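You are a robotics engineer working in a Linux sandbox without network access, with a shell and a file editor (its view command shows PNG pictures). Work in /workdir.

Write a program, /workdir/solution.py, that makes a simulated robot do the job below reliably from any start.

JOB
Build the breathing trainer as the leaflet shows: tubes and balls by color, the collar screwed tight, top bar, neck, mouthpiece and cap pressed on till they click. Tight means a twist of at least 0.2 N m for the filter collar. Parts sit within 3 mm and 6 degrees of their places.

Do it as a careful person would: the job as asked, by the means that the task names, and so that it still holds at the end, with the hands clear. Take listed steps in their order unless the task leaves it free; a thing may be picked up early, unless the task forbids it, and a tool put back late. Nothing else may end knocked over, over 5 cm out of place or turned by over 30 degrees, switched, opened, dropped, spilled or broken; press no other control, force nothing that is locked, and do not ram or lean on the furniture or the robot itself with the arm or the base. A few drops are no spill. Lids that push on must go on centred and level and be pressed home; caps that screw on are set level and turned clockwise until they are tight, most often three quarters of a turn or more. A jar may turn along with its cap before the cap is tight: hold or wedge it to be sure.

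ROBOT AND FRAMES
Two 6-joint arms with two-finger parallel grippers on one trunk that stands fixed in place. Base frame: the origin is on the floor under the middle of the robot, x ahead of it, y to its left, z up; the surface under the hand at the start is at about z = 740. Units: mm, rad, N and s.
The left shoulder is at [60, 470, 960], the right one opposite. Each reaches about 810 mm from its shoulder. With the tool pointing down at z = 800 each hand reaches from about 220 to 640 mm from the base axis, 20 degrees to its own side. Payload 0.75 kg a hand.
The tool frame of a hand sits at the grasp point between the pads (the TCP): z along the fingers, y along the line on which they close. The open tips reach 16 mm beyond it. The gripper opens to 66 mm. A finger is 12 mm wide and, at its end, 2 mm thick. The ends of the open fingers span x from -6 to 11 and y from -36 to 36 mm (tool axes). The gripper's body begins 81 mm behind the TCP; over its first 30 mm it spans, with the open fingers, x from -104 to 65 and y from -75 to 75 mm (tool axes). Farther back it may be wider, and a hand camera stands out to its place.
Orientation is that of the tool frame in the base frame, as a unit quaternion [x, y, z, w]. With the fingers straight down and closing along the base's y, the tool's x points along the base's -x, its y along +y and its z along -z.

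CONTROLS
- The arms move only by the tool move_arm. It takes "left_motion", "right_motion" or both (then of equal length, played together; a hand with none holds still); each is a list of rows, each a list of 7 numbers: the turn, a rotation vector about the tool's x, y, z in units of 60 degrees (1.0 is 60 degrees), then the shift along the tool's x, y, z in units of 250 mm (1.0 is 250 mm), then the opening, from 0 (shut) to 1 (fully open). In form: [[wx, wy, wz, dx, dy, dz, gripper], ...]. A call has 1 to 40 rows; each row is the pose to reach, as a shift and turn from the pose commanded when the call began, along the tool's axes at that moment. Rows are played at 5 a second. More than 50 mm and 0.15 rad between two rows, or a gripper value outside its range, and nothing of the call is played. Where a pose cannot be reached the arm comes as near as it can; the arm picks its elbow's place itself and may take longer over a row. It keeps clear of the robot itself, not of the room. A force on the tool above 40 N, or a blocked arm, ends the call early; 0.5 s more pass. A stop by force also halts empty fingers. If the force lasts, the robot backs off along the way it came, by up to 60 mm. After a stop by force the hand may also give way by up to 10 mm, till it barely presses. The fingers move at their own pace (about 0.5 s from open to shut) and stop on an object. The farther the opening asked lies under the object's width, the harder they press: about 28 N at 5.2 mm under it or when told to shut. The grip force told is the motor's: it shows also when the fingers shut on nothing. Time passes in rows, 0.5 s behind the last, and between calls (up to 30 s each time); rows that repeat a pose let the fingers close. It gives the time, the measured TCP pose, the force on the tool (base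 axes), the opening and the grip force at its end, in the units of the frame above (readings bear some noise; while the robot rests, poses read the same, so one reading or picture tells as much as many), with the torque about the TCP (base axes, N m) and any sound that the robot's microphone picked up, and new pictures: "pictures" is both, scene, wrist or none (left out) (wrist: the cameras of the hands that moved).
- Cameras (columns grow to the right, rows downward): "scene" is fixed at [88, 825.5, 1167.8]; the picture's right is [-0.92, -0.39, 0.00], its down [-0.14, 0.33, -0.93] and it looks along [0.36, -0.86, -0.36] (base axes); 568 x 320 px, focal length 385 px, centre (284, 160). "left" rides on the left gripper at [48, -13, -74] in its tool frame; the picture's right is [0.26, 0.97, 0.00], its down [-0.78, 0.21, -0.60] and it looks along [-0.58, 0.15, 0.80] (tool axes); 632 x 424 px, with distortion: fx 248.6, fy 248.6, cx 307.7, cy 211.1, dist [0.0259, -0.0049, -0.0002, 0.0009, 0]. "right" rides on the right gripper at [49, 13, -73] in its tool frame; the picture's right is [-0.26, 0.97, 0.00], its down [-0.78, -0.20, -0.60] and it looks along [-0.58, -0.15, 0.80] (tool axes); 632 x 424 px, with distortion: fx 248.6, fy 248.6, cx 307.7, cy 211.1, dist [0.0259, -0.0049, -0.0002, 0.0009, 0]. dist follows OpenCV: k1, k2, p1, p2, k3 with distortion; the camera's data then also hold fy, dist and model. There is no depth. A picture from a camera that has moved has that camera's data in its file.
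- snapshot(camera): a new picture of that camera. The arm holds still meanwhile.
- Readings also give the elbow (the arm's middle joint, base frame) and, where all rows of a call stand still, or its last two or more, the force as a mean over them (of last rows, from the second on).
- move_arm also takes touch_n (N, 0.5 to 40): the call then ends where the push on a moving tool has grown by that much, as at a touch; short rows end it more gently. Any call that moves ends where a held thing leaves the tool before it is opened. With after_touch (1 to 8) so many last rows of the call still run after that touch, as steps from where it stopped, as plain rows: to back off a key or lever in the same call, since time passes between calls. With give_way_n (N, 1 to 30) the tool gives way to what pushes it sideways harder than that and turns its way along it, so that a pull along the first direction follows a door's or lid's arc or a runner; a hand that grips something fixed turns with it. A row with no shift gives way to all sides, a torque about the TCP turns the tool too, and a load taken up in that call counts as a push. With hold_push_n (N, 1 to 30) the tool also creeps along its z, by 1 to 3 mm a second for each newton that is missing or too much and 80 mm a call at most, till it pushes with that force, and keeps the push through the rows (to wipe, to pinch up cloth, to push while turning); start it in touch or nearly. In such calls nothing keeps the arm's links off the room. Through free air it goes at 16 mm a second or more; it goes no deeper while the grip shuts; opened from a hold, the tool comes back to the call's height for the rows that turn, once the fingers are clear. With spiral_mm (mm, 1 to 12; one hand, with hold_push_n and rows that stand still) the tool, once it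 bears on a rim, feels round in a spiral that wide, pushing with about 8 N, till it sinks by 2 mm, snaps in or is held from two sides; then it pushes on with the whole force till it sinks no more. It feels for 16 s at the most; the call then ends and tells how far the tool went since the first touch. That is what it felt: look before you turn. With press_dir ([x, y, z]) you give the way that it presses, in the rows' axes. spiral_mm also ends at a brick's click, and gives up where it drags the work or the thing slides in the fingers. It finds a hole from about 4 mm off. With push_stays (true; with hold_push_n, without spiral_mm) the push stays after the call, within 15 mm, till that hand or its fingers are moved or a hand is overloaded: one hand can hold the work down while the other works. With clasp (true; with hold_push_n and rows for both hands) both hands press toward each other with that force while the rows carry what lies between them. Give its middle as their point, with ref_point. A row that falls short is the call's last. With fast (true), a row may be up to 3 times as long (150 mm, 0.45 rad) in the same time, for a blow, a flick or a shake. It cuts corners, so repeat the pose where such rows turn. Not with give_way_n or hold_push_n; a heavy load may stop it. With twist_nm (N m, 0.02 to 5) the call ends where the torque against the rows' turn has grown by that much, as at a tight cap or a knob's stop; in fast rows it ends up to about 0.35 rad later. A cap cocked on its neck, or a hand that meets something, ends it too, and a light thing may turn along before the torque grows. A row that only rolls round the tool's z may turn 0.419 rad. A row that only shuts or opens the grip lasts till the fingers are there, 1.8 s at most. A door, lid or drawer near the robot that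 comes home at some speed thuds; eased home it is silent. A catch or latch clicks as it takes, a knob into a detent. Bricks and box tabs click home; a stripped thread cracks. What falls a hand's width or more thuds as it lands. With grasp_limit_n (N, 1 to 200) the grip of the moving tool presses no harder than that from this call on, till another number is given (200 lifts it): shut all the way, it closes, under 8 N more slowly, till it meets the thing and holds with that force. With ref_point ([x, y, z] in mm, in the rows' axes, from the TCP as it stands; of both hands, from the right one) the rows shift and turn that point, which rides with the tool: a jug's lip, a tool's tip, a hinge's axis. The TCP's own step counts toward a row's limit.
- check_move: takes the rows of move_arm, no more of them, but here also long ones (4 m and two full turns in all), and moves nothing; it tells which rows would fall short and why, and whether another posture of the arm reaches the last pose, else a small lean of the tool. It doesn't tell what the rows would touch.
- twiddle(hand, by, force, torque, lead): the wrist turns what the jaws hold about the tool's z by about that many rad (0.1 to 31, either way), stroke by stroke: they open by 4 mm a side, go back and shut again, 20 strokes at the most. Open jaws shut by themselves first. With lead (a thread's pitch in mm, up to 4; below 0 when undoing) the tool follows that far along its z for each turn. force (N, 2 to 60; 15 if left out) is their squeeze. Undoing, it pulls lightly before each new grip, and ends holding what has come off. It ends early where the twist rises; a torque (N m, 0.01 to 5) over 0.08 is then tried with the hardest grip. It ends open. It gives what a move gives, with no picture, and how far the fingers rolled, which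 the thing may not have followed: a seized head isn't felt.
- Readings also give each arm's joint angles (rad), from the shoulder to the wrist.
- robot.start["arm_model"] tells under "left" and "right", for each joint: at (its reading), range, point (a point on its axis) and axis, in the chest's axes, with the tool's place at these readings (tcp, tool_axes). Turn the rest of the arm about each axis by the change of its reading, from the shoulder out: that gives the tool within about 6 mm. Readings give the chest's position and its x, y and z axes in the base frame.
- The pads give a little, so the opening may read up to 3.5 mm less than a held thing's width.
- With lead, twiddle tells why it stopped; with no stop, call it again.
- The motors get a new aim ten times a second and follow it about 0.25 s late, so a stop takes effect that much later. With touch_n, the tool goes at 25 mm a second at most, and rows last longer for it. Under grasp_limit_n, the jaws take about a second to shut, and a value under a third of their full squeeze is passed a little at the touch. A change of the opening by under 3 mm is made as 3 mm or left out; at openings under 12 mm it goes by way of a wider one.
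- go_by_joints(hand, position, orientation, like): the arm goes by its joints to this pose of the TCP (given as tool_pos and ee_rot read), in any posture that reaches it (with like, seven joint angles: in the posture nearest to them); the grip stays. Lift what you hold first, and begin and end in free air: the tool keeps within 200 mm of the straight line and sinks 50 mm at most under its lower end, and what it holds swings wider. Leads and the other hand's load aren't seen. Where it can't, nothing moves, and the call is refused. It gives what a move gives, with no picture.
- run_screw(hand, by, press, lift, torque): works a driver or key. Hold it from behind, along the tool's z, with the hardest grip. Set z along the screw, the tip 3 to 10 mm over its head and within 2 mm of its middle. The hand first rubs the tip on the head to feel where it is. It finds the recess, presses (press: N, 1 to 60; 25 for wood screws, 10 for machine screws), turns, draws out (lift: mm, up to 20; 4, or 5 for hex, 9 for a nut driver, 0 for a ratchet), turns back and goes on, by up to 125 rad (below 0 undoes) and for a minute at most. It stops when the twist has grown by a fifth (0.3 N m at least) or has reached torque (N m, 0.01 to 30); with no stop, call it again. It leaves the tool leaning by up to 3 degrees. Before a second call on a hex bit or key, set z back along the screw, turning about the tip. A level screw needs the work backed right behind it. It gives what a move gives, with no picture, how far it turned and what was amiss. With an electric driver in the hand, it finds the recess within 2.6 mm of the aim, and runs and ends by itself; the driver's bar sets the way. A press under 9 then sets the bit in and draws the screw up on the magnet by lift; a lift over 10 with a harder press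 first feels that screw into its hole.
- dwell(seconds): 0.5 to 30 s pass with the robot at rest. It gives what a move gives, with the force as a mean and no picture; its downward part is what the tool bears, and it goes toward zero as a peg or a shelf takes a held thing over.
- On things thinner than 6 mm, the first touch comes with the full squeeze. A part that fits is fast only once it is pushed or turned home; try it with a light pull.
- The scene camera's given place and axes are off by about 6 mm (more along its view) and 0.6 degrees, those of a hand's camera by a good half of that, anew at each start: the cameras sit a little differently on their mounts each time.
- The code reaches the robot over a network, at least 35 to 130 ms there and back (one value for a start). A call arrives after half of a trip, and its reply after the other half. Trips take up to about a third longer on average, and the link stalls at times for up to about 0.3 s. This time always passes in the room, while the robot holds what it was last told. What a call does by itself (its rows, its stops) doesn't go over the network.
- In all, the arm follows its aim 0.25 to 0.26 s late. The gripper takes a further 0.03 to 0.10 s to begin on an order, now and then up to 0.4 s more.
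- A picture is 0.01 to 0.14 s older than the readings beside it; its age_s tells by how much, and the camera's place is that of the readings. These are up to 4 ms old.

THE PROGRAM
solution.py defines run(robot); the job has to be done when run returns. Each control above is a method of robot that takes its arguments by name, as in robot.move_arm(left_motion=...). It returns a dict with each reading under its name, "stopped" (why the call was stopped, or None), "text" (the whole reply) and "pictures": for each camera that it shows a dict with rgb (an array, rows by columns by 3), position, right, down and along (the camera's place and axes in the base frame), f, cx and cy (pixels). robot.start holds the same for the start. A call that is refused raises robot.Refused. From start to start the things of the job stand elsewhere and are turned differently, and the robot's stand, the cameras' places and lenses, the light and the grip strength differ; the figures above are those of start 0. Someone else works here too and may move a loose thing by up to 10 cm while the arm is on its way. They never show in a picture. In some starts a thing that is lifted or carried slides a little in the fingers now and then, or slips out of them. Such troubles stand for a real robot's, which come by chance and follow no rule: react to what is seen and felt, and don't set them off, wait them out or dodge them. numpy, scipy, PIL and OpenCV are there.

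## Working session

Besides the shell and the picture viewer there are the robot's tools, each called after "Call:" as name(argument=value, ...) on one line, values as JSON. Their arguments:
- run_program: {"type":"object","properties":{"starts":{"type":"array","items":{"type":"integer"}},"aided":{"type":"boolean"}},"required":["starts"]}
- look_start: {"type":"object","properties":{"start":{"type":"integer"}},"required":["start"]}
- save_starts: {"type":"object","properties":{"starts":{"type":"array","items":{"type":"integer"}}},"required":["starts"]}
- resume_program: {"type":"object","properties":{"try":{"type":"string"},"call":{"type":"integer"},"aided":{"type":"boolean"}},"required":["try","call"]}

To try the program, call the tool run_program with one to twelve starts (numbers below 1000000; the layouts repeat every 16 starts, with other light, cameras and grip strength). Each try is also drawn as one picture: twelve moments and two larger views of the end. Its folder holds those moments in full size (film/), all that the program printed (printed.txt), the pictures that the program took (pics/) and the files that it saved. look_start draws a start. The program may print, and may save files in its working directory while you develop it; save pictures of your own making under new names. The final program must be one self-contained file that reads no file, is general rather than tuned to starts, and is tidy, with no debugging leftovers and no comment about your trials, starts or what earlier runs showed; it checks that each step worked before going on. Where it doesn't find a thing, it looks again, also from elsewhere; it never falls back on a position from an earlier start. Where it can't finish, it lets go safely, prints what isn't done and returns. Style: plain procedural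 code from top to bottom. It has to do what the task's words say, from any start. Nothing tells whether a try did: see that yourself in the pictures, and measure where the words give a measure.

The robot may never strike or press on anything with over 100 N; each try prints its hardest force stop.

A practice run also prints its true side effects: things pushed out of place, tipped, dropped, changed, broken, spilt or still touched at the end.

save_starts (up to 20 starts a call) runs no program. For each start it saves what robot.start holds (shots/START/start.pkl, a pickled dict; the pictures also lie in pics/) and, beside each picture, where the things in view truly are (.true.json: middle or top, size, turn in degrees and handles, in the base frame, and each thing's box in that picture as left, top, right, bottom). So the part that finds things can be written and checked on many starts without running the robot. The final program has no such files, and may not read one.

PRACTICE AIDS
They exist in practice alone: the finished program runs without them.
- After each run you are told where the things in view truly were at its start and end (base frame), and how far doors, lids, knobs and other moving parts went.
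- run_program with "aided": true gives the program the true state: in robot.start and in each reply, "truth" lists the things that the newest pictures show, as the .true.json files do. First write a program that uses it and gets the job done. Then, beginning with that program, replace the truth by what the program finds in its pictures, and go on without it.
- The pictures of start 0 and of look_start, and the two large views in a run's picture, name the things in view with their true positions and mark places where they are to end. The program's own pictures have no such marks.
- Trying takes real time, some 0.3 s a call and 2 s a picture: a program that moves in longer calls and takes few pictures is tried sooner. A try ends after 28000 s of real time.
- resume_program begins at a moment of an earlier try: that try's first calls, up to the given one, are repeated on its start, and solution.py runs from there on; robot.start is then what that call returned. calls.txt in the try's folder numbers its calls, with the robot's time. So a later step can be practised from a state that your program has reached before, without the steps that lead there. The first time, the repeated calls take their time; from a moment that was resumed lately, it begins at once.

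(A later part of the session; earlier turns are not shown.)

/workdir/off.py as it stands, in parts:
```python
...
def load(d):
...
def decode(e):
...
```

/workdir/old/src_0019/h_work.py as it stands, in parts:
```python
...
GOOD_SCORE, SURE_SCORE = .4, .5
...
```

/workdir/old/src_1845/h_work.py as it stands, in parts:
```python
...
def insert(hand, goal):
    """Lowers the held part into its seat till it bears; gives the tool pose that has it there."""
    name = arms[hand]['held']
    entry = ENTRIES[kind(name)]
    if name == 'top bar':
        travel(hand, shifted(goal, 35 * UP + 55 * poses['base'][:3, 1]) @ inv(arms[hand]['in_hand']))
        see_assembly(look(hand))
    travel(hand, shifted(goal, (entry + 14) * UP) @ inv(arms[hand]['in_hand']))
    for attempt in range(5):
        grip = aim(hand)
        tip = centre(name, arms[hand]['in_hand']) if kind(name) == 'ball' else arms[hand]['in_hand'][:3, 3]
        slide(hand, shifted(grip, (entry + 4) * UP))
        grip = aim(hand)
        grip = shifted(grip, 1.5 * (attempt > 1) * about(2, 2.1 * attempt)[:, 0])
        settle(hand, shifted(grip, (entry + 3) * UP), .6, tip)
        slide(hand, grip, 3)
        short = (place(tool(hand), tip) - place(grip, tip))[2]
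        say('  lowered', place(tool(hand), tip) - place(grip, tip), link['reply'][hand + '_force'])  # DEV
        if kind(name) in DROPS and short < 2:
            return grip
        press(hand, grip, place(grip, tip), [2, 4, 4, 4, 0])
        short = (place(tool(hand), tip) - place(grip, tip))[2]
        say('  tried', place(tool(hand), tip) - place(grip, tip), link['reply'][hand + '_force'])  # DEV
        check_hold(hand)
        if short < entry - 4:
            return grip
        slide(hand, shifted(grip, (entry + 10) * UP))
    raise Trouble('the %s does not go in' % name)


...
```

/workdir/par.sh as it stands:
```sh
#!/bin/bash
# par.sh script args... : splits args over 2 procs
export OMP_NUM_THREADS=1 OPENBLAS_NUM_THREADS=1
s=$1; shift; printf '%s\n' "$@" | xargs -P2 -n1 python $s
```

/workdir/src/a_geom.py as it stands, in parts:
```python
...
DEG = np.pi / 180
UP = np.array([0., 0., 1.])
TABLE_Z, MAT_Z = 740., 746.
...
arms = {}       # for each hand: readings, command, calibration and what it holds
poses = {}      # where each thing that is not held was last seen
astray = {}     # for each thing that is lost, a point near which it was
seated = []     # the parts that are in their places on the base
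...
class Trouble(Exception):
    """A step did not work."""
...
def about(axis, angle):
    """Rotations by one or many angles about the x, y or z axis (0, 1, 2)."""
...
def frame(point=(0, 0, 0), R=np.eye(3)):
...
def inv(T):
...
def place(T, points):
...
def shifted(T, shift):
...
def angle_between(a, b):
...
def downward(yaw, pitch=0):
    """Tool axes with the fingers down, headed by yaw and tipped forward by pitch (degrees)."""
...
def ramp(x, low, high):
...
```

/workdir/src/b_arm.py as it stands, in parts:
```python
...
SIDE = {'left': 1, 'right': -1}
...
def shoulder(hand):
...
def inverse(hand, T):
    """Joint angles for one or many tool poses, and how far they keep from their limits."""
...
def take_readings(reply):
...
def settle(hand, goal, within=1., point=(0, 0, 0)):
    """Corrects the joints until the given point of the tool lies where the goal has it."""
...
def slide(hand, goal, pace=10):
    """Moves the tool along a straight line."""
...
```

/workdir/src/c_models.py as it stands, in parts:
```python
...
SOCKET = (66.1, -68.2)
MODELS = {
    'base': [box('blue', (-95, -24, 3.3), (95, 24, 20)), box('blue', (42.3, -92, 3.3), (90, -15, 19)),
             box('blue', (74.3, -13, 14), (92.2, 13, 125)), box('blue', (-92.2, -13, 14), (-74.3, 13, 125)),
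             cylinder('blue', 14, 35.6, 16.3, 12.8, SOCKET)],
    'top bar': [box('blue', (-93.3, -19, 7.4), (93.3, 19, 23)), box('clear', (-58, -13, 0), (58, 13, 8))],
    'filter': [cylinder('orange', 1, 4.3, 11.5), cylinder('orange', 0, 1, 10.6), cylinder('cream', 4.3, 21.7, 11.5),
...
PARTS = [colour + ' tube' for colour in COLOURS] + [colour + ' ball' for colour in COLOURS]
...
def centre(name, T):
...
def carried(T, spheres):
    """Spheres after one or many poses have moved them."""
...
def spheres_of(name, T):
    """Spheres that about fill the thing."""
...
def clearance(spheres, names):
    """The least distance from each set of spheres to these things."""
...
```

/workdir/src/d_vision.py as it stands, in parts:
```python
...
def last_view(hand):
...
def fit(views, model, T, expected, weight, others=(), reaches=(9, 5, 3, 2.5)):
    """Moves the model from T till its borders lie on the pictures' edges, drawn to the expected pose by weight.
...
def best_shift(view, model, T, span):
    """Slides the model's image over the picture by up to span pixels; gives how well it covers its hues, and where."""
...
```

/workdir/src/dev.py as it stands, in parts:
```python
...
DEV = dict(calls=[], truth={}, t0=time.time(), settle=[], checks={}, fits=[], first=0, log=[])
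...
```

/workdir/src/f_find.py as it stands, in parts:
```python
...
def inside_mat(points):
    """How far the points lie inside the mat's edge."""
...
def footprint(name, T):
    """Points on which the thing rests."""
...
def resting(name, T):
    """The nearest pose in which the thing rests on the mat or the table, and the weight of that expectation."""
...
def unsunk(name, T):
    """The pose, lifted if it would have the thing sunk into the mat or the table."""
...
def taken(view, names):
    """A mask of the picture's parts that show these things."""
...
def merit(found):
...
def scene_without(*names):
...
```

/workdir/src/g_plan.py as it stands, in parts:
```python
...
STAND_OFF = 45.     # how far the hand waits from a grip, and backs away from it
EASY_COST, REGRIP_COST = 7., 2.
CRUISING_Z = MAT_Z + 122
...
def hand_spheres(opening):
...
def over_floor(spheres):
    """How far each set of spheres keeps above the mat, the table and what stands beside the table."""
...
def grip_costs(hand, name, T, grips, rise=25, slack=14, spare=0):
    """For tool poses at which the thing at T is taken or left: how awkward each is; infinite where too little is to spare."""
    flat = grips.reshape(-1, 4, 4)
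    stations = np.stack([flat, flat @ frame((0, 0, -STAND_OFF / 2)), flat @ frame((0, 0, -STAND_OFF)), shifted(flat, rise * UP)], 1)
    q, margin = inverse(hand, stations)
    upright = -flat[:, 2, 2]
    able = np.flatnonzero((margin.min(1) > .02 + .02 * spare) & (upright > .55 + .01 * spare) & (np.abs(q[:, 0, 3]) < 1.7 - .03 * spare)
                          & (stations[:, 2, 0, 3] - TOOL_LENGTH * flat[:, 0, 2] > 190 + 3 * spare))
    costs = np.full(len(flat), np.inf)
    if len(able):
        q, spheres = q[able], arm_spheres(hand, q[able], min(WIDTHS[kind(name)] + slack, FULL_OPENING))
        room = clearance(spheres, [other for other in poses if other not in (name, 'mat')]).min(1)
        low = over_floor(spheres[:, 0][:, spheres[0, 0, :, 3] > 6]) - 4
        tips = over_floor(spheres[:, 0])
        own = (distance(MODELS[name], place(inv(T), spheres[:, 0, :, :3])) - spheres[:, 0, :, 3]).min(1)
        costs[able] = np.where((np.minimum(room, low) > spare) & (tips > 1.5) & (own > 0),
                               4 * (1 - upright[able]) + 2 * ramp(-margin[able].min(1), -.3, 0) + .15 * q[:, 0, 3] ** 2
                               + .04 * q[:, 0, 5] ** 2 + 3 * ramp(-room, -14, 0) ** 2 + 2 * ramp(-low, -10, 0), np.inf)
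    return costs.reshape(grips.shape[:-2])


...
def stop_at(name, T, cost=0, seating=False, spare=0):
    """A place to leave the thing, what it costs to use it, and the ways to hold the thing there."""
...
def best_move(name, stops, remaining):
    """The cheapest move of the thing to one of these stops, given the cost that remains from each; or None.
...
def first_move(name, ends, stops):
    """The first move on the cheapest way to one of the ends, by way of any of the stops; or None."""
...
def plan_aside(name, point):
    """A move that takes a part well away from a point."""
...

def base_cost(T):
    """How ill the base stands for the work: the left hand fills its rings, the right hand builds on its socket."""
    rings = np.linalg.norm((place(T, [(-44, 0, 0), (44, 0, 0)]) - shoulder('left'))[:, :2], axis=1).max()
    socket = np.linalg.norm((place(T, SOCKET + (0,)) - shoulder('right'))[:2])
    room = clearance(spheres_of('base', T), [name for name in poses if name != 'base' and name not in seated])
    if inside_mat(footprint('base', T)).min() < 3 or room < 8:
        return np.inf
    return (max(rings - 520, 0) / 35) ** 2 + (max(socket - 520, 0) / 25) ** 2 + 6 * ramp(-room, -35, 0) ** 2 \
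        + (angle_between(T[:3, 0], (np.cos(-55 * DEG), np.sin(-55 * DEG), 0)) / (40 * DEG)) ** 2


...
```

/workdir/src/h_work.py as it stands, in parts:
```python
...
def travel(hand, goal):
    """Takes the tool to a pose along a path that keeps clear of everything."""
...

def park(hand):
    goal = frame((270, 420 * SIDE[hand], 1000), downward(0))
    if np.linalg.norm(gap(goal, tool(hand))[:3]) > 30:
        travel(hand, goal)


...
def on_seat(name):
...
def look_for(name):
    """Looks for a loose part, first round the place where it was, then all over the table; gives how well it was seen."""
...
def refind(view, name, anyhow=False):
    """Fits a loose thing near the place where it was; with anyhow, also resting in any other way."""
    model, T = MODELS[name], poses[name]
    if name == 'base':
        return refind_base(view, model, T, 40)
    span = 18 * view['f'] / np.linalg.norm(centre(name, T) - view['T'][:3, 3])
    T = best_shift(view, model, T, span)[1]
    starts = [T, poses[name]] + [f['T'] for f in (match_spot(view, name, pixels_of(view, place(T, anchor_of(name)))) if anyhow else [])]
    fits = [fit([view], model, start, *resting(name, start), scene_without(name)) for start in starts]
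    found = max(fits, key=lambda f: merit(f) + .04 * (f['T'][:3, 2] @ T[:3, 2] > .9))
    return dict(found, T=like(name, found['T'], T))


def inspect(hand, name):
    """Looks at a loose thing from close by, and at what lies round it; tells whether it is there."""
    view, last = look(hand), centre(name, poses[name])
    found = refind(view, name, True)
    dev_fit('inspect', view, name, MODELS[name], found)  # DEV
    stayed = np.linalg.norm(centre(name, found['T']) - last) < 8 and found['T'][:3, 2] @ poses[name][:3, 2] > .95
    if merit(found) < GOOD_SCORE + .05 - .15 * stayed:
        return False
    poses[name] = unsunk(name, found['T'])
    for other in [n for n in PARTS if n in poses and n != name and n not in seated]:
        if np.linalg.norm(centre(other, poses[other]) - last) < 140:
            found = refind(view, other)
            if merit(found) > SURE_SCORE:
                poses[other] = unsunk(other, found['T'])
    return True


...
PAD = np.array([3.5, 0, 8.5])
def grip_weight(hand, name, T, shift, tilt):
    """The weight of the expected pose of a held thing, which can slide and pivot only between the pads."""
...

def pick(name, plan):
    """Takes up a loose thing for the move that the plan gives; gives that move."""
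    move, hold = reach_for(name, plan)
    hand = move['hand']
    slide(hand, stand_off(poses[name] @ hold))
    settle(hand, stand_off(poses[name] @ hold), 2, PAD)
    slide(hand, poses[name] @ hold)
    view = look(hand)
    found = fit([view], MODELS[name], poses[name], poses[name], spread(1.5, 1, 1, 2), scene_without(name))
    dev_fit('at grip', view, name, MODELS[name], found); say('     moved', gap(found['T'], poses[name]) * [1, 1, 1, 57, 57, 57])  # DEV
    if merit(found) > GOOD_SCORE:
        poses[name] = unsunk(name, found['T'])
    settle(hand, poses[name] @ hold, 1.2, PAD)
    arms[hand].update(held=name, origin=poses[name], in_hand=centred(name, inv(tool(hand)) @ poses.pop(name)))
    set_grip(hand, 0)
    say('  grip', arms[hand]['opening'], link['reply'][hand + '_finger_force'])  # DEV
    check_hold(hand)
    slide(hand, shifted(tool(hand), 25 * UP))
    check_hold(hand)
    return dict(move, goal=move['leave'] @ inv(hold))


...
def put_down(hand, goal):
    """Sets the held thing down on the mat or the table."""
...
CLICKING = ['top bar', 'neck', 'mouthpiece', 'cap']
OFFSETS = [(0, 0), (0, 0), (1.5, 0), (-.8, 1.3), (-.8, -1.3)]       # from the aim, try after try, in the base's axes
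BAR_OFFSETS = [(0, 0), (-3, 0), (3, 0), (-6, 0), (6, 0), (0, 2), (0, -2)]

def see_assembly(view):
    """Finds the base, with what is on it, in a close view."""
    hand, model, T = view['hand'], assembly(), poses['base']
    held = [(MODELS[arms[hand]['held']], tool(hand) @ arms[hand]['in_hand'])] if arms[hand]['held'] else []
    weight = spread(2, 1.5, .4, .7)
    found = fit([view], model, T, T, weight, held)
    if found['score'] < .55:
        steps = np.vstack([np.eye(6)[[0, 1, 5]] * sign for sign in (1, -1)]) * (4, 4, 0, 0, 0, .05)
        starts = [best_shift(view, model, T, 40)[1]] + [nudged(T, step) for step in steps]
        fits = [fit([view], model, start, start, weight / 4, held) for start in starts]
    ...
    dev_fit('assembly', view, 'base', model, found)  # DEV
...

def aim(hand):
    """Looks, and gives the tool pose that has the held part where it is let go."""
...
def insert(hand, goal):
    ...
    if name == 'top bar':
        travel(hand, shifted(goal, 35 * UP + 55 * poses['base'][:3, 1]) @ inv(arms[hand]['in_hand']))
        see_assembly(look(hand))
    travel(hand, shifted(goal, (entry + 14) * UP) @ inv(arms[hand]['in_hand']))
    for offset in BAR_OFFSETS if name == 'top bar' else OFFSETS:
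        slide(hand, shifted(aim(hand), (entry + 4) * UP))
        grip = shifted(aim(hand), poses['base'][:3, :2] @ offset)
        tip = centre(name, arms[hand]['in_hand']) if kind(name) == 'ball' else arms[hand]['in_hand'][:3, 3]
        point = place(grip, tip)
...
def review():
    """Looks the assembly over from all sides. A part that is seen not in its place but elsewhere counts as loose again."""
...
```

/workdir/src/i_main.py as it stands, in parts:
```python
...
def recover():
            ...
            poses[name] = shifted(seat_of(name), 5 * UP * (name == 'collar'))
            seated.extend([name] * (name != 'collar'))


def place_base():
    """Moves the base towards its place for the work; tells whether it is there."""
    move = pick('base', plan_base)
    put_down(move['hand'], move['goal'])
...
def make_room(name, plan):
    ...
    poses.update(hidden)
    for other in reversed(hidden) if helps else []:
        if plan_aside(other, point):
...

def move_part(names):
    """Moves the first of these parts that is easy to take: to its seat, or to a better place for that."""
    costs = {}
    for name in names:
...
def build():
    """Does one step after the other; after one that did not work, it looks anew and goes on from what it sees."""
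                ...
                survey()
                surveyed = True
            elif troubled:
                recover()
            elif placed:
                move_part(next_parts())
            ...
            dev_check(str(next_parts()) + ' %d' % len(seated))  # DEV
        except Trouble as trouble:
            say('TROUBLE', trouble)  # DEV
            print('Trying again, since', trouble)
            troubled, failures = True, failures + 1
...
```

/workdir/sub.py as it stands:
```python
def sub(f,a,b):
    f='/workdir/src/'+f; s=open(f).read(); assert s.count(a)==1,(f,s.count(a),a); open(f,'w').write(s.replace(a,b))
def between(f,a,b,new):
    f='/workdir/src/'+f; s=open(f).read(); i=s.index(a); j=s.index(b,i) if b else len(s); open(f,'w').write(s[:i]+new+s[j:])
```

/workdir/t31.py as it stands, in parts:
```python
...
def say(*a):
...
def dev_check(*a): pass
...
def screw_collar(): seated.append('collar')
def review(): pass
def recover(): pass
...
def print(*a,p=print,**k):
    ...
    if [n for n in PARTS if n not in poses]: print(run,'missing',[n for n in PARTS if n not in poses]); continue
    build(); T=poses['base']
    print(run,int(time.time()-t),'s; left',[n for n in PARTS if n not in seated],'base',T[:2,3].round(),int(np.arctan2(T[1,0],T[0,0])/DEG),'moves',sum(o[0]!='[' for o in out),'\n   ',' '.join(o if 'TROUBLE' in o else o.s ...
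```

```bash
cd /workdir && export OMP_NUM_THREADS=1 OPENBLAS_NUM_THREADS=1 && cat > t44.py <<'EOF'
exec(open('t27.py').read().split("if __name__")[0])
name='top bar'; model=MODELS[name]
for run in sys.argv[1:]:
  D=load('runs/'+run); done=0
  for f in D['fits']:
    if f['name']!=name or f['label'] not in ('inspect','held'): continue
    if f['label']=='held':
        done+=1
        if done>2: continue
    else: done=0
    c=f['call']; st=D['checks'][max(k for k in D['checks'] if k<=c)][1]; st=copy.deepcopy(st)
    [arms[h].update(a) for h,a in st['arms'].items()]; poses.clear(); poses.update(st['poses']); seated[:]=st['seated']
    take_readings(decode(D['calls'][c])); h=f['hand']; v=last_view(h); v['T']=f['camera']
    tr=[o for e in D['calls'][:c+1] for o in e.get('truth') or [] if o['name']==name][-1]['centre']
    al=lambda T:(centre(name,T)-tr)@f['T'][:3,0]
    if f['label']=='inspect':
        T=poses[name]; span=18*v['f']/np.linalg.norm(centre(name,T)-v['T'][:3,3]); out=[]
        for s in (T,best_shift(v,model,T,span)[1],best_shift(dict(v,free=v['free']*(1-taken(v,['base']))),model,T,span)[1]):
            g=fit([v],model,s,*resting(name,s),scene_without(name)); out.append('%.0f>%.1f (%.2f)'%(al(s),al(g['T']),merit(g)))
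        print(run,c,'inspect','%.1f'%al(f['T']),out)
    else:
        out=[]; poses.pop(name); arms[h]['held']=name
        for x in (0,-8,8,-16,16,-24,24,-32,32,-40,40):
            T=f['T']@frame((x,0,0)); g=fit([v],model,T,T,grip_weight(h,name,T,1.5,2),scene_without(name),(7,4,2.5,2.5)); out.append((al(g['T']),merit(g)))
        print(run,c,'held','%.1f'%al(f['T']),' '.join('%.0f:%.2f'%o for o in sorted(out)))
EOF
./par.sh t44.py 022_start70 022_start57 022_start58 022_start65 022_start67 022_start68 022_start69 022_start71 022_start76 2>&1 | tail -50
```

```text
022_start57 248 inspect 3.3 ['2>3.3 (0.86)', '8>3.4 (0.87)', '-1>3.3 (0.86)']
022_start57 257 held 2.9 -37:0.59 -29:0.65 -21:0.69 -13:0.72 -5:0.76 3:0.92 11:0.79 19:0.77 27:0.77 35:0.75 43:0.73
022_start57 259 held 3.5 -36:0.59 -28:0.65 -20:0.68 -12:0.73 -4:0.76 4:0.92 12:0.79 20:0.79 28:0.77 36:0.75 44:0.82
022_start70 388 inspect -32.7 ['-1>1.5 (0.93)', '-13>1.6 (0.93)', '6>1.5 (0.93)']
022_start70 390 inspect -37.2 ['-1>0.8 (0.93)', '-15>-5.6 (0.91)', '2>0.9 (0.93)']
022_start70 400 held -33.3 -73:0.31 -65:0.36 -57:0.40 -49:0.42 -42:0.44 -33:0.47 -25:0.49 -17:0.52 -9:0.55 0:0.67 3:0.69
022_start70 402 held -33.5 -73:0.33 -66:0.41 -57:0.41 -49:0.43 -42:0.46 -33:0.49 -25:0.53 -17:0.55 -10:0.60 0:0.75 3:0.73
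022_start70 517 inspect 1.0 ['-35>-34.6 (0.89)', '-36>-34.6 (0.88)', '-36>-34.6 (0.88)']
022_start70 519 inspect -4.7 ['-35>-32.6 (0.86)', '-27>-23.9 (0.91)', '-24>-19.9 (0.92)']
022_start70 530 held -2.1 -42:0.36 -34:0.44 -26:0.48 -18:0.51 -10:0.53 -2:0.57 5:0.58 14:0.59 22:0.60 30:0.59 38:0.60
022_start70 532 held -2.7 -42:0.37 -35:0.44 -27:0.51 -19:0.54 -11:0.53 -3:0.59 5:0.59 13:0.61 21:0.62 29:0.61 37:0.62
022_start58 227 inspect 2.1 ['3>2.2 (0.98)', '2>2.2 (0.97)', '2>2.2 (0.97)']
022_start58 236 held 0.3 -40:0.47 -32:0.48 -24:0.52 -16:0.54 -8:0.59 0:0.60 8:0.60 16:0.62 24:0.62 32:0.63 40:0.64
022_start58 238 held 0.3 -40:0.48 -32:0.54 -24:0.58 -16:0.60 -8:0.64 0:0.66 8:0.66 16:0.66 24:0.68 32:0.70 40:0.78
022_start65 267 inspect 2.9 ['1>2.9 (0.73)', '-19>3.0 (0.73)', '-5>3.0 (0.71)']
022_start65 280 held 0.7 -39:0.50 -31:0.56 -23:0.58 -15:0.62 -7:0.65 0:0.78 9:0.69 17:0.71 25:0.72 33:0.71 41:0.71
022_start65 282 held -0.1 -40:0.56 -32:0.63 -24:0.66 -16:0.69 -8:0.73 -0:0.88 8:0.76 16:0.76 24:0.76 32:0.74 40:0.81
022_start67 266 inspect 1.8 ['-1>1.8 (0.74)', '-2>1.7 (0.74)', '-5>1.6 (0.73)']
022_start67 277 held 0.3 -40:0.49 -32:0.54 -24:0.59 -16:0.62 -8:0.68 -1:0.84 8:0.67 16:0.67 24:0.66 32:0.63 40:0.64
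022_start67 279 held -1.0 -41:0.49 -33:0.57 -25:0.60 -17:0.64 -9:0.68 -1:0.85 7:0.70 15:0.68 23:0.68 31:0.65 39:0.74
022_start68 304 inspect -0.5 ['-2>-0.5 (0.94)', '-22>-17.2 (0.84)', '-9>-0.5 (0.94)']
022_start68 316 held 0.7 -39:0.44 -31:0.51 -23:0.52 -15:0.56 -7:0.59 1:0.67 9:0.61 17:0.61 25:0.62 33:0.61 41:0.61
022_start68 318 held 0.2 -40:0.41 -32:0.47 -24:0.49 -16:0.52 -8:0.54 0:0.62 8:0.59 16:0.60 24:0.60 32:0.60 40:0.60
022_start69 265 inspect 3.7 ['4>3.9 (0.82)', '4>3.9 (0.82)', '4>3.9 (0.82)']
022_start69 275 held 1.3 -39:0.43 -31:0.41 -23:0.40 -15:0.38 -7:0.36 2:0.33 9:0.32 17:0.30 25:0.29 33:0.25 41:0.21
022_start69 277 held 0.9 -39:0.46 -31:0.45 -23:0.44 -15:0.41 -7:0.39 1:0.39 9:0.36 17:0.33 25:0.32 33:0.28 40:0.23
022_start71 263 inspect 7.7 ['6>7.6 (0.71)', '9>7.7 (0.71)', '-4>7.7 (0.70)']
022_start71 273 held 4.7 -35:0.61 -27:0.68 -19:0.71 -11:0.75 -3:0.82 4:0.96 13:0.83 21:0.82 29:0.80 37:0.80 45:0.78
022_start71 275 held 4.0 -36:0.60 -28:0.67 -20:0.70 -12:0.75 -4:0.79 4:0.95 12:0.81 20:0.82 28:0.80 36:0.79 44:0.86
022_start76 227 inspect 0.4 ['-2>0.4 (0.89)', '1>0.3 (0.88)', '-9>0.4 (0.89)']
022_start76 237 held -1.5 -42:0.57 -34:0.65 -25:0.67 -17:0.72 -10:0.76 -2:0.91 6:0.79 14:0.79 22:0.78 30:0.77 38:0.77
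022_start76 239 held -1.1 -41:0.53 -33:0.59 -25:0.62 -17:0.66 -9:0.70 -1:0.82 7:0.74 15:0.75 23:0.76 31:0.78 39:0.86
```

```bash
cd /workdir && cat > /tmp/e.py <<'EOF'
exec(open('/workdir/sub.py').read())
# weak fits keep the old pose
between('h_work.py',"    if merit(found) < GOOD_SCORE + .05 - .15 * stayed:","    for other in [n for n in PARTS if n in poses and n != name","""    if merit(found) > GOOD_SCORE + .05:
        poses[name] = unsunk(name, found['T'])
    elif not stayed or merit(found) < GOOD_SCORE - .1:
        return False
""")
sub('h_work.py',"""    found = max(fits, key=lambda f: merit(f) + .04 * (f['T'][:3, 2] @ T[:3, 2] > .9))
""","""    moves = [np.linalg.norm(centre(name, f['T']) - centre(name, poses[name])) for f in fits]
    found = fits[np.argmax([merit(f) + .04 * (f['T'][:3, 2] @ T[:3, 2] > .9) - .05 * ramp(move, 5, 25)
                            for f, move in zip(fits, moves)])]
""")
# fingertips near the floor
sub('g_plan.py',"(np.minimum(room, low) > spare) & (tips > 1.5) & (own > 0),","(np.minimum(room, low) > spare) & (tips > 1.7 * spare - 3.5) & (own > 0),")
sub('g_plan.py',"+ 2 * ramp(-low, -10, 0), np.inf)","+ 2 * ramp(-low, -10, 0)\n                               + 3 * ramp(-tips, -1.5, 3.5), np.inf)")
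sub('g_plan.py',"EASY_COST, REGRIP_COST = 7., 2.","EASY_COST, REGRIP_COST, CLEARING_COST = 5., 2., 3.5")
sub('h_work.py','''def pick(name, plan):''','''def off_floor(hand, grip):
    """The grip, raised where the fingertips would touch the mat or the table."""
    return shifted(grip, max(1.5 - over_floor(carried(grip, hand_spheres(arms[hand]['grip']))), 0) * UP)


def pick(name, plan):''')
sub('h_work.py',"    slide(hand, poses[name] @ hold)\n","    slide(hand, off_floor(hand, poses[name] @ hold))\n")
sub('h_work.py',"    settle(hand, poses[name] @ hold, 1.2, PAD)","    settle(hand, off_floor(hand, poses[name] @ hold), 1.2, PAD)")
# insertion
between('h_work.py',"OFFSETS = [(0, 0), (0, 0), (1.5, 0)","\n\ndef see_assembly","""OFFSETS = [(0, 0), (0, 0), (-2.5, 0), (2.5, 0), (0, 1.6), (0, -1.6), (-5, 0), (5, 0)]   # along and across the pads
""")
sub('h_work.py',"""        travel(hand, shifted(goal, 35 * UP + 55 * poses['base'][:3, 1]) @ inv(arms[hand]['in_hand']))
""","""        beside = [shifted(goal, 35 * UP + y * poses['base'][:3, 1]) @ inv(arms[hand]['in_hand']) for y in (55, -55)]
        travel(hand, max(beside, key=lambda T: min(inverse(hand, T)[1], .05)))
""")
sub('h_work.py',"    for offset in BAR_OFFSETS if name == 'top bar' else OFFSETS:","    for along, across in OFFSETS:")
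sub('h_work.py',"""        grip = shifted(aim(hand), poses['base'][:3, :2] @ offset)
""","""        grip = aim(hand)
        grip = shifted(grip, along * np.cross(UP, grip[:3, 1]) + across * grip[:3, 1])
""")
# park
sub('h_work.py',"""def park(hand):
    goal = frame((270, 420 * SIDE[hand], 1000), downward(0))""","""def park(hand, ahead=270):
    goal = frame((ahead, 420 * SIDE[hand], 1000), downward(0))""")
sub('i_main.py',"            park(hand)\n","            park(hand)\n            park(hand, 400)\n")
# clearing the base's place
between('g_plan.py',"def base_cost(T):",None,'''def base_cost(T, cleared=()):
    """How ill the base stands for the work: the left hand fills its rings, the right hand builds on its socket."""
    rings = np.linalg.norm((place(T, [(-44, 0, 0), (44, 0, 0)]) - shoulder('left'))[:, :2], axis=1).max()
    socket = np.linalg.norm((place(T, SOCKET + (0,)) - shoulder('right'))[:2])
    room = clearance(spheres_of('base', T), [name for name in poses if name not in ['base', *seated, *cleared]])
    if inside_mat(footprint('base', T)).min() < 3 or room < 8:
        return np.inf
    return (max(rings - 520, 0) / 35) ** 2 + (max(socket - 520, 0) / 25) ** 2 + 6 * ramp(-room, -35, 0) ** 2 \\
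        + (angle_between(T[:3, 0], (np.cos(-55 * DEG), np.sin(-55 * DEG), 0)) / (40 * DEG)) ** 2


def base_places(xs=range(-70, 21, 10), ys=range(-60, 101, 12), yaws=range(-90, -9, 10)):
    return [poses['mat'] @ frame((x, y, MAT_Z - TABLE_Z), about(2, yaw * DEG)) for x in xs for y in ys for yaw in yaws]


def plan_clearing():
    """The loose parts that keep the base from a much better place, and the middle of that place."""
    ways = []
    for T in base_places():
        near = [name for name in PARTS if name in poses and clearance(spheres_of('base', T), [name]) < 30]
        ways += [(base_cost(T, names) + CLEARING_COST * len(names), names, centre('base', T)) for names in ([], near)]
    return min(ways, key=lambda way: way[0])[1:]


def plan_base():
    """The next move of the base towards the best place for it."""
    goals = sorted(((2 * base_cost(T), T) for T in base_places()), key=lambda goal: goal[0])[:12]
    ends = [stop_at('base', T, cost) for cost, T in goals]
    move = best_move('base', ends, np.zeros(len(ends)))
    if not move:
        goals = base_places((-30, 0, 25), (-30, 0, 30), range(0, 360, 30))
        move = first_move('base', ends, [stop_at('base', T, spare=3) for T in goals if np.isfinite(base_cost(T))])
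    return move and dict(move, last=any(move['goal'] is end['goal'] for end in ends))
''')
sub('i_main.py','''def place_base():''','''def set_aside(name, point):
    """Moves a loose part well away from a point; tells whether that can be done."""
    if not plan_aside(name, point):
        return False
    move = pick(name, lambda: plan_aside(name, point))
    put_down(move['hand'], move['goal'])
    return True


def clear_base_place():
    names, point = plan_clearing()
    for name in names:
        set_aside(name, point)


def place_base():''')
between('i_main.py',"    for other in reversed(hidden) if helps","\n\ndef move_part","""    if not (helps and any(set_aside(other, point) for other in reversed(hidden))):
        raise Trouble('no hand can take the %s' % name)
""")
sub('i_main.py',"""                surveyed = True
""","""                surveyed = True
                dev_check('surveyed')  # DEV
                clear_base_place()
""")
sub('i_main.py',"""            seated.extend([name] * (name != 'collar'))
""","""            seated.extend([name] * (name != 'collar'))
        elif name in poses and not on_seat(name):
            before, astray[name] = poses[name], centre(name, poses[name])
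            if look_for(name) < GOOD_SCORE:
                poses[name] = before
""")
sub('i_main.py',"""        except Trouble as trouble:
            say('TROUBLE', trouble)  # DEV
""","""        except Exception as trouble:
            say('TROUBLE', trouble, '' if isinstance(trouble, Trouble) else __import__('traceback').format_exc())  # DEV
""")
s=open('/workdir/t31.py').read()
s=s.replace("    build(); T=poses['base']","    (clear_base_place() if not seated else 0); build(); T=poses['base']").replace("def review(): pass","def review(): pass")
open('/workdir/t31.py','w').write(s)
EOF
python /tmp/e.py && time ./par.sh t31.py 022_start70 022_start78 020_start46 022_start69 022_start57:467 022_start57:484 2>&1 | tail -20
```

```text
022_start78 77 s; left [] base [406.  64.] -59 moves 20 
    top bar:l1.4 base:r8.1 red tube:l3.9 l0.0 yellow tube:l4.8 l0.0 green tube:l0.5 red ball:l2.2 yellow ball:l2.6 green ball:l3.0 top bar:l0.5 filter:r3.0 collar:r3.4 r0.2 neck:r5.0 r0.0 mouthpiece:r7.7 r5.6 r0.8 cap:r1.3
022_start70 131 s; left [] base [406.  50.] -59 moves 22 
    top bar:l0.5 base:r10.3 yellow tube:l0.5 green tube:l2.7 l0.6 red tube:l10.3 l4.8 l0.0 [lack 1.1] red ball:l2.7 yellow ball:l4.3 l2.3 green ball:l3.0 top bar:l0.9 filter:r2.7 collar:r1.3 neck:r4.8 r0.0 mouthpiece:r7.6 r5.4 r0.6 cap:r2.7 r0.7
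020_start46 83 s; left [] base [404.  64.] -59 moves 20 
    top bar:l1.5 base:r7.7 red tube:l3.8 l0.0 yellow tube:l4.7 l0.0 green tube:l0.5 red ball:l2.2 yellow ball:l2.6 green ball:l3.0 top bar:l0.5 filter:r2.9 collar:r3.4 r0.2 neck:r5.3 r0.0 mouthpiece:r7.6 r5.5 r0.8 cap:r1.2
022_start57 10 s; left [] base [310.  74.] -51 moves 4 
    neck:r5.3 r0.0 mouthpiece:r0.7 cap:r0.7
022_start57 22 s; left [] base [310.  75.] -52 moves 4 
    neck:r9.7 r0.0 mouthpiece:r0.7 cap:r0.7
022_start69 118 s; left [] base [360.  56.] -59 moves 21 
    top bar:l0.5 base:l3.8 yellow tube:l0.1 green tube:l0.5 red tube:l10.6 l5.4 l0.0 [lack 1.0] red ball:l2.7 yellow ball:l2.1 green ball:l3.0 top bar:l0.5 filter:r4.4 r2.4 collar:r2.2 r0.0 neck:r6.9 r4.7 r0.0 mouthpiece:r5.6 r0.6 cap:r0.7
real	4m12.121s
user	7m22.868s
sys	0m2.052s
```

```bash
cd /workdir && python - <<'EOF'
exec(open('/workdir/sub.py').read())
sub('i_main.py',"            park(hand)\n            park(hand, 400)\n","            park(hand, 400)\n")
EOF
./mk.py && rm -rf old/src_0023 && cp -r src old/src_0023
```

```text
(no output)
```

Call:
run_program(starts=[86,94,89,85,80,82,93,91], aided=true)

```text
start 86: the program ran to its end; ended at 882 s after 386 calls; force stops 6, the hardest at 40 N; side effects: none; picture: runs/023_start86/film.png
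truly, at the start (base frame, mm): trainer base middle [496.0, -20.0, 808.0], turned -90.0 degrees; red banded tube middle [644.0, 156.0, 767.0], turned -76.0 degrees; red float ball middle [444.0, 110.0, 758.0], turned -90.0 degrees; yellow banded tube middle [525.0, 136.0, 798.0], turned -172.0 degrees; yellow float ball middle [489.0, 284.0, 758.0], turned 100.0 degrees; green banded tube middle [581.0, 240.0, 798.0], turned 28.0 degrees; green float ball middle [465.0, 190.0, 760.0], turned -90.0 degrees; pleated filter middle [530.0, -401.0, 753.0], turned -102.0 degrees; top bar middle [390.0, 185.0, 757.0], turned -90.0 degrees; filter collar middle [552.0, -175.0, 765.0], turned -37.0 degrees; ribbed neck middle [487.0, -308.0, 758.0], turned -131.0 degrees; mouthpiece middle [420.0, -163.0, 758.0], turned -136.0 degrees; dust cap middle [335.0, -225.0, 753.0], turned -125.0 degrees; trainer board middle [470.0, -20.0, 745.0], turned -90.0 degrees
truly, at the end (base frame, mm): trainer base middle [519.0, -12.0, 808.0], turned -85.0 degrees; red banded tube middle [648.0, 151.0, 755.0], turned -95.0 degrees; red float ball middle [444.0, 110.0, 758.0], turned -90.0 degrees; yellow banded tube middle [525.0, 136.0, 798.0], turned -172.0 degrees; yellow float ball middle [489.0, 284.0, 758.0], turned 100.0 degrees; green banded tube middle [581.0, 240.0, 798.0], turned 28.0 degrees; green float ball middle [465.0, 190.0, 760.0], turned -90.0 degrees; pleated filter middle [530.0, -401.0, 753.0], turned -102.0 degrees; top bar middle [390.0, 185.0, 757.0], turned -90.0 degrees; filter collar middle [552.0, -175.0, 765.0], turned -37.0 degrees; ribbed neck middle [487.0, -308.0, 758.0], turned -131.0 degrees; mouthpiece middle [420.0, -163.0, 758.0], turned -136.0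 degrees; dust cap middle [335.0, -225.0, 753.0], turned -125.0 degrees; green school t-shirt middle [778.0, 345.0, 772.0], its own corners (two of the hem, then the upper outer ends) [[699.0, 340.0, 741.0], [771.0, 348.0, 741.0], [827.0, 246.0, 741.0], [723.0, 422.0, 741.0]], the middle of its top edge [862.0, 322.0, 745.0], 20% lying open
Trying again, since the left arm was stopped: stopped in row 3 (left hand): the force on the tool passed its limit at 40 N (the readings are from after the stop); the commanded pose is now the measured one
Trying again, since the left arm was stopped: stopped in row 3 (left hand): the force on the tool passed its limit at 40 N (the readings are from after the stop); the commanded pose is now the measured one
Trying again, since the left arm was stopped: stopped in row 3 (left hand): the force on the tool passed its limit at 40 N (the readings are from after the stop); the commanded pose is now the measured one
Trying again, since the left arm was stopped: stopped in row 3 (left hand): the force on the tool passed its limit at 40 N (the readings are from after the stop); the commanded pose is now the measured one
Trying again, since the left arm was stopped: stopped in row 3 (left hand): the force on the tool passed its limit at 40 N (the readings are from after the stop); the commanded pose is now the measured one
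Trying again, since the left arm was stopped: stopped in row 3 (left hand): the force on the tool passed its limit at 40 N (the readings are from after the stop); the commanded pose is now the measured one
Not in place: red tube, yellow tube, green tube, red ball, yellow ball, green ball, top bar, filter, collar, neck, mouthpiece, cap

start 94: the program ran to its end; ended at 1215 s after 637 calls; force stops 0; side effects: none; picture: runs/023_start94/film.png
truly, at the start (base frame, mm): trainer base middle [472.0, -47.0, 808.0], turned -143.0 degrees; red banded tube middle [652.0, 180.0, 792.0], turned 91.0 degrees; red float ball middle [510.0, 167.0, 758.0], turned 12.0 degrees; yellow banded tube middle [643.0, 104.0, 792.0], turned -150.0 degrees; yellow float ball middle [625.0, 349.0, 752.0], turned 72.0 degrees; green banded tube middle [559.0, 238.0, 798.0], turned 171.0 degrees; green float ball middle [439.0, 195.0, 758.0], turned -161.0 degrees; pleated filter middle [508.0, -386.0, 753.0], turned -97.0 degrees; top bar middle [390.0, 185.0, 757.0], turned -90.0 degrees; filter collar middle [592.0, -191.0, 765.0], turned -70.0 degrees; ribbed neck middle [407.0, -309.0, 758.0], turned -172.0 degrees; mouthpiece middle [413.0, -214.0, 758.0], turned -64.0 degrees; dust cap middle [317.0, -243.0, 749.0], turned 118.0 degrees; trainer board middle [470.0, -20.0, 745.0], turned -90.0 degrees
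truly, at the end (base frame, mm): trainer base middle [372.0, 46.0, 808.0], turned -66.0 degrees; red banded tube middle [384.0, 100.0, 818.0], turned 120.0 degrees; yellow banded tube middle [402.0, 61.0, 818.0], turned -127.0 degrees; green banded tube middle [420.0, 20.0, 818.0], turned 134.0 degrees; top bar middle [403.0, 60.0, 876.0], turned -66.0 degrees; filter collar middle [368.0, -28.0, 789.0], turned 74.0 degrees; ribbed neck middle [368.0, -28.0, 831.0], turned 19.0 degrees; mouthpiece middle [369.0, -28.0, 873.0], turned 37.0 degrees; dust cap middle [369.0, -29.0, 886.0], turned -155.0 degrees; green school t-shirt middle [778.0, 344.0, 772.0], its own corners (two of the hem, then the upper outer ends) [[699.0, 340.0, 741.0], [771.0, 348.0, 741.0], [827.0, 246.0, 741.0], [723.0, 421.0, 741.0]], the middle of its top edge [862.0, 321.0, 745.0], 20% lying open
The trainer is built.

start 89: the program ran to its end; ended at 1169 s after 578 calls; force stops 0; side effects: none; picture: runs/023_start89/film.png
truly, at the start (base frame, mm): trainer base middle [444.0, 21.0, 807.0], turned -2.0 degrees; red banded tube middle [547.0, 257.0, 759.0], turned -88.0 degrees; red float ball middle [354.0, 207.0, 758.0], turned -160.0 degrees; yellow banded tube middle [445.0, 235.0, 798.0], turned -90.0 degrees; yellow float ball middle [309.0, 443.0, 752.0], turned -144.0 degrees; green banded tube middle [445.0, 345.0, 798.0], turned -90.0 degrees; green float ball middle [342.0, 286.0, 758.0], turned 172.0 degrees; pleated filter middle [318.0, -272.0, 753.0], turned 31.0 degrees; top bar middle [290.0, 285.0, 757.0], turned -90.0 degrees; filter collar middle [405.0, -105.0, 765.0], turned -145.0 degrees; ribbed neck middle [371.0, -235.0,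 757.0], turned 12.0 degrees; mouthpiece middle [340.0, -100.0, 763.0], turned -90.0 degrees; dust cap middle [294.0, -135.0, 755.0], turned 46.0 degrees; trainer board middle [370.0, 80.0, 745.0], turned -90.0 degrees; trainer leaflet middle [717.0, 70.0, 873.0], turned -84.0 degrees
truly, at the end (base frame, mm): trainer base middle [288.0, 46.0, 808.0], turned -52.0 degrees; red banded tube middle [288.0, 101.0, 818.0], turned 31.0 degrees; red float ball middle [288.0, 100.0, 778.0], turned -166.0 degrees; yellow banded tube middle [315.0, 67.0, 818.0], turned -109.0 degrees; green banded tube middle [342.0, 32.0, 818.0], turned -128.0 degrees; green float ball middle [342.0, 32.0, 778.0], turned 135.0 degrees; top bar middle [315.0, 67.0, 876.0], turned -52.0 degrees; filter collar middle [302.0, -27.0, 789.0], turned 31.0 degrees; ribbed neck middle [302.0, -27.0, 831.0], turned -99.0 degrees; mouthpiece middle [302.0, -27.0, 873.0], turned -168.0 degrees; dust cap middle [302.0, -27.0, 886.0], turned 59.0 degrees; green school t-shirt middle [678.0, 444.0, 772.0], its own corners (two of the hem, then the upper outer ends) [[599.0, 440.0, 741.0], [671.0, 448.0, 741.0], [727.0, 346.0, 741.0], [623.0, 521.0, 741.0]], the middle of its top edge [762.0, 421.0, 745.0], 20% lying open; trainer board middle [370.0, 81.0, 745.0], turned -90.0 degrees
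The trainer is built.

start 85: the program ran to its end; ended at 1374 s after 676 calls; force stops 0; side effects: none; picture: runs/023_start85/film.png
truly, at the start (base frame, mm): trainer base middle [389.0, -19.0, 808.0], turned 1.0 degrees; red banded tube middle [617.0, 176.0, 755.0], turned 90.0 degrees; red float ball middle [395.0, 109.0, 758.0], turned -137.0 degrees; yellow banded tube middle [495.0, 135.0, 798.0], turned -90.0 degrees; yellow float ball middle [415.0, 245.0, 760.0], turned -90.0 degrees; green banded tube middle [495.0, 245.0, 798.0], turned -90.0 degrees; green float ball middle [452.0, 169.0, 758.0], turned -87.0 degrees; pleated filter middle [530.0, -300.0, 759.0], turned 42.0 degrees; top bar middle [340.0, 185.0, 757.0], turned -90.0 degrees; filter collar middle [544.0, -202.0, 765.0], turned 37.0 degrees; ribbed neck middle [524.0, -408.0, 752.0], turned -90.0 degrees; mouthpiece middle [460.0, -187.0, 758.0], turned -96.0 degrees; dust cap middle [369.0, -263.0, 755.0], turned -116.0 degrees; trainer board middle [420.0, -20.0, 745.0], turned -90.0 degrees; trainer leaflet middle [749.0, -13.0, 873.0], turned -98.0 degrees
truly, at the end (base frame, mm): trainer base middle [322.0, 35.0, 808.0], turned -66.0 degrees; red banded tube middle [334.0, 90.0, 818.0], turned -110.0 degrees; top bar middle [353.0, 49.0, 876.0], turned -65.0 degrees; filter collar middle [318.0, -39.0, 789.0], turned 168.0 degrees; ribbed neck middle [318.0, -39.0, 831.0], turned 15.0 degrees; mouthpiece middle [318.0, -39.0, 873.0], turned -118.0 degrees; dust cap middle [319.0, -39.0, 886.0], turned -88.0 degrees; green school t-shirt middle [728.0, 345.0, 772.0], its own corners (two of the hem, then the upper outer ends) [[649.0, 340.0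, 741.0], [721.0, 348.0, 741.0], [777.0, 246.0, 741.0], [673.0, 422.0, 741.0]], the middle of its top edge [812.0, 322.0, 745.0], 20% lying open
The green ball is seen neither in its place nor elsewhere
The trainer is built.

start 80: the program ran to its end; ended at 1322 s after 654 calls; force stops 0; side effects: none; picture: runs/023_start80/film.png
truly, at the start (base frame, mm): trainer base middle [386.0, 54.0, 808.0], turned 171.0 degrees; red banded tube middle [564.0, 218.0, 755.0], turned 87.0 degrees; red float ball middle [365.0, 185.0, 760.0], turned -90.0 degrees; yellow banded tube middle [445.0, 185.0, 798.0], turned -90.0 degrees; yellow float ball middle [393.0, 405.0, 752.0], turned -176.0 degrees; green banded tube middle [445.0, 295.0, 798.0], turned -90.0 degrees; green float ball middle [398.0, 235.0, 758.0], turned -90.0 degrees; pleated filter middle [287.0, -352.0, 753.0], turned -55.0 degrees; top bar middle [290.0, 235.0, 757.0], turned -90.0 degrees; filter collar middle [466.0, -141.0, 765.0], turned -19.0 degrees; ribbed neck middle [339.0, -246.0, 758.0], turned -135.0 degrees; mouthpiece middle [389.0, -148.0, 758.0], turned 130.0 degrees; dust cap middle [273.0, -176.0, 755.0], turned -147.0 degrees; trainer board middle [370.0, 30.0, 745.0], turned -90.0 degrees
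truly, at the end (base frame, mm): trainer base middle [319.0, 14.0, 808.0], turned -31.0 degrees; red banded tube middle [299.0, 66.0, 818.0], turned 98.0 degrees; red float ball middle [299.0, 67.0, 778.0], turned -106.0 degrees; yellow banded tube middle [338.0, 43.0, 818.0], turned -121.0 degrees; yellow float ball middle [338.0, 44.0, 778.0], turned 137.0 degrees; green banded tube middle [374.0, 19.0, 818.0], turned -79.0 degrees; green float ball middle [375.0, 20.0, 778.0], turned 14.0 degrees; top bar middle [337.0, 43.0, 876.0], turned -31.0 degrees; filter collar middle [358.0, -50.0, 789.0], turned 168.0 degrees; ribbed neck middle [358.0, -50.0, 831.0], turned -54.0 degrees; mouthpiece middle [358.0, -50.0, 873.0], turned -114.0 degrees; dust cap middle [358.0, -49.0, 886.0], turned -151.0 degrees; green school t-shirt middle [678.0, 394.0, 772.0], its own corners (two of the hem, then the upper outer ends) [[599.0, 390.0, 741.0], [671.0, 398.0, 741.0], [727.0, 296.0, 741.0], [623.0, 471.0, 741.0]], the middle of its top edge [762.0, 371.0, 745.0], 20% lying open; striped face towel middle [766.0, -339.0, 764.0], its own corners [[831.0, -231.0, 743.0], [762.0, -385.0, 742.0], [805.0, -449.0, 743.0], [680.0, -205.0, 746.0]], 28% lying open
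Trying again, since the neck is not in the fingers
The trainer is built.

start 82: the program ran to its end; ended at 1165 s after 606 calls; force stops 0; side effects: none; picture: runs/023_start82/film.png
truly, at the start (base frame, mm): trainer base middle [363.0, -49.0, 808.0], turned -17.0 degrees; red banded tube middle [492.0, 190.0, 798.0], turned 145.0 degrees; red float ball middle [398.0, 146.0, 758.0], turned 155.0 degrees; yellow banded tube middle [472.0, 106.0, 798.0], turned 171.0 degrees; yellow float ball middle [439.0, 363.0, 752.0], turned -103.0 degrees; green banded tube middle [445.0, 245.0, 798.0], turned -90.0 degrees; green float ball middle [365.0, 190.0, 760.0], turned -90.0 degrees; pleated filter middle [355.0, -410.0, 753.0], turned -64.0 degrees; top bar middle [290.0, 185.0, 757.0], turned -90.0 degrees; filter collar middle [494.0, -204.0, 765.0], turned 12.0 degrees; ribbed neck middle [378.0, -327.0, 758.0], turned 55.0 degrees; mouthpiece middle [387.0, -197.0, 758.0], turned -42.0 degrees; dust cap middle [286.0, -239.0, 755.0], turned 22.0 degrees; trainer board middle [370.0, -20.0, 745.0], turned -90.0 degrees; trainer leaflet middle [698.0, -28.0, 873.0], turned -87.0 degrees
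truly, at the end (base frame, mm): trainer base middle [332.0, -18.0, 808.0], turned -9.0 degrees; red banded tube middle [293.0, 23.0, 818.0], turned 163.0 degrees; red float ball middle [293.0, 24.0, 778.0], turned 143.0 degrees; yellow banded tube middle [337.0, 16.0, 818.0], turned -114.0 degrees; yellow float ball middle [336.0, 17.0, 778.0], turned -142.0 degrees; green banded tube middle [381.0, 9.0, 818.0], turned -86.0 degrees; green float ball middle [381.0, 10.0, 778.0], turned -100.0 degrees; top bar middle [337.0, 16.0, 876.0], turned -9.0 degrees; filter collar middle [391.0, -62.0, 789.0], turned -142.0 degrees; ribbed neck middle [391.0, -62.0, 831.0], turned -97.0 degrees; mouthpiece middle [391.0, -62.0, 873.0], turned -116.0 degrees; dust cap middle [391.0, -62.0, 886.0], turned 27.0 degrees; green school t-shirt middle [678.0, 344.0, 772.0], its own corners (two of the hem, then the upper outer ends) [[599.0, 340.0, 741.0], [671.0, 348.0, 741.0], [727.0, 246.0, 741.0], [623.0, 421.0, 741.0]], the middle of its top edge [762.0, 321.0, 745.0], 20% lying open; spiral notebook middle [695.0, 650.0, 783.0], turned -180.0 degrees; striped face towel middle [766.0, -389.0, 764.0], its own corners [[831.0, -281.0, 743.0], [762.0, -435.0, 742.0], [805.0, -499.0, 743.0], [680.0, -255.0, 746.0]], 28% lying open
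The trainer is built.

start 93: the program ran to its end; ended at 1085 s after 562 calls; force stops 0; side effects: none; picture: runs/023_start93/film.png
truly, at the start (base frame, mm): trainer base middle [381.0, -13.0, 807.0], turned -116.0 degrees; red banded tube middle [545.0, 240.0, 798.0], turned -90.0 degrees; red float ball middle [465.0, 185.0, 760.0], turned -90.0 degrees; yellow banded tube middle [545.0, 185.0, 798.0], turned -90.0 degrees; yellow float ball middle [457.0, 410.0, 752.0], turned -142.0 degrees; green banded tube middle [545.0, 295.0, 798.0], turned -90.0 degrees; green float ball middle [501.0, 243.0, 758.0], turned -25.0 degrees; pleated filter middle [481.0, -314.0, 753.0], turned -25.0 degrees; top bar middle [363.0, 243.0, 757.0], turned -122.0 degrees; filter collar middle [592.0, -148.0, 765.0], turned -52.0 degrees; ribbed neck middle [470.0, -253.0, 758.0], turned -72.0 degrees; mouthpiece middle [440.0, -150.0, 763.0], turned -90.0 degrees; dust cap middle [385.0, -205.0, 755.0], turned -90.0 degrees; trainer board middle [470.0, 30.0, 745.0], turned -90.0 degrees
truly, at the end (base frame, mm): trainer base middle [372.0, 38.0, 808.0], turned -65.0 degrees; red banded tube middle [383.0, 93.0, 818.0], turned -82.0 degrees; yellow banded tube middle [403.0, 52.0, 818.0], turned -28.0 degrees; green banded tube middle [421.0, 13.0, 818.0], turned -120.0 degrees; green float ball middle [419.0, 13.0, 778.0], turned -47.0 degrees; top bar middle [402.0, 53.0, 876.0], turned 116.0 degrees; filter collar middle [369.0, -36.0, 789.0], turned -34.0 degrees; ribbed neck middle [369.0, -36.0, 831.0], turned -108.0 degrees; mouthpiece middle [369.0, -36.0, 873.0], turned -71.0 degrees; dust cap middle [368.0, -35.0, 886.0],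 turned 176.0 degrees; green school t-shirt middle [778.0, 394.0, 772.0], its own corners (two of the hem, then the upper outer ends) [[699.0, 390.0, 741.0], [771.0, 398.0, 741.0], [827.0, 296.0, 741.0], [723.0, 471.0, 741.0]], the middle of its top edge [862.0, 371.0, 745.0], 20% lying open
The trainer is built.

start 91: the program ran to its end; ended at 1231 s after 602 calls; force stops 0; side effects: none; picture: runs/023_start91/film.png
truly, at the start (base frame, mm): trainer base middle [469.0, -48.0, 806.0], turned -5.0 degrees; red banded tube middle [539.0, 198.0, 792.0], turned 152.0 degrees; red float ball middle [365.0, 135.0, 760.0], turned -90.0 degrees; yellow banded tube middle [491.0, 123.0, 798.0], turned -35.0 degrees; yellow float ball middle [379.0, 375.0, 752.0], turned 90.0 degrees; green banded tube middle [457.0, 223.0, 798.0], turned -64.0 degrees; green float ball middle [345.0, 178.0, 758.0], turned 126.0 degrees; pleated filter middle [282.0, -353.0, 751.0], turned 178.0 degrees; top bar middle [290.0, 185.0, 757.0], turned -90.0 degrees; filter collar middle [463.0, -185.0, 765.0], turned -116.0 degrees; ribbed neck middle [360.0, -290.0, 782.0], turned -90.0 degrees; mouthpiece middle [345.0, -163.0, 758.0], turned -74.0 degrees; dust cap middle [277.0, -260.0, 755.0], turned 158.0 degrees; trainer board middle [370.0, -20.0, 745.0], turned -90.0 degrees
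truly, at the end (base frame, mm): trainer base middle [330.0, -18.0, 808.0], turned -12.0 degrees; red banded tube middle [294.0, 25.0, 818.0], turned -131.0 degrees; red float ball middle [293.0, 24.0, 778.0], turned -101.0 degrees; yellow banded tube middle [336.0, 14.0, 818.0], turned -29.0 degrees; yellow float ball middle [337.0, 13.0, 778.0], turned 49.0 degrees; green banded tube middle [379.0, 6.0, 818.0], turned -60.0 degrees; green float ball middle [379.0, 7.0, 778.0], turned 85.0 degrees; top bar middle [337.0, 15.0, 876.0], turned -11.0 degrees; filter collar middle [388.0, -65.0, 789.0], turned 78.0 degrees; ribbed neck middle [388.0, -65.0, 831.0], turned -63.0 degrees; mouthpiece middle [388.0, -65.0, 873.0], turned 25.0 degrees; dust cap middle [388.0, -65.0, 886.0], turned 166.0 degrees; green school t-shirt middle [678.0, 344.0, 772.0], its own corners (two of the hem, then the upper outer ends) [[599.0, 340.0, 741.0], [671.0, 348.0, 741.0], [727.0, 246.0, 741.0], [623.0, 421.0, 741.0]], the middle of its top edge [762.0, 321.0, 745.0], 20% lying open; striped face towel middle [766.0, -389.0, 764.0], its own corners [[831.0, -281.0, 743.0], [762.0, -435.0, 742.0], [805.0, -499.0, 743.0], [680.0, -255.0, 746.0]], 28% lying open
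The trainer is built.
```

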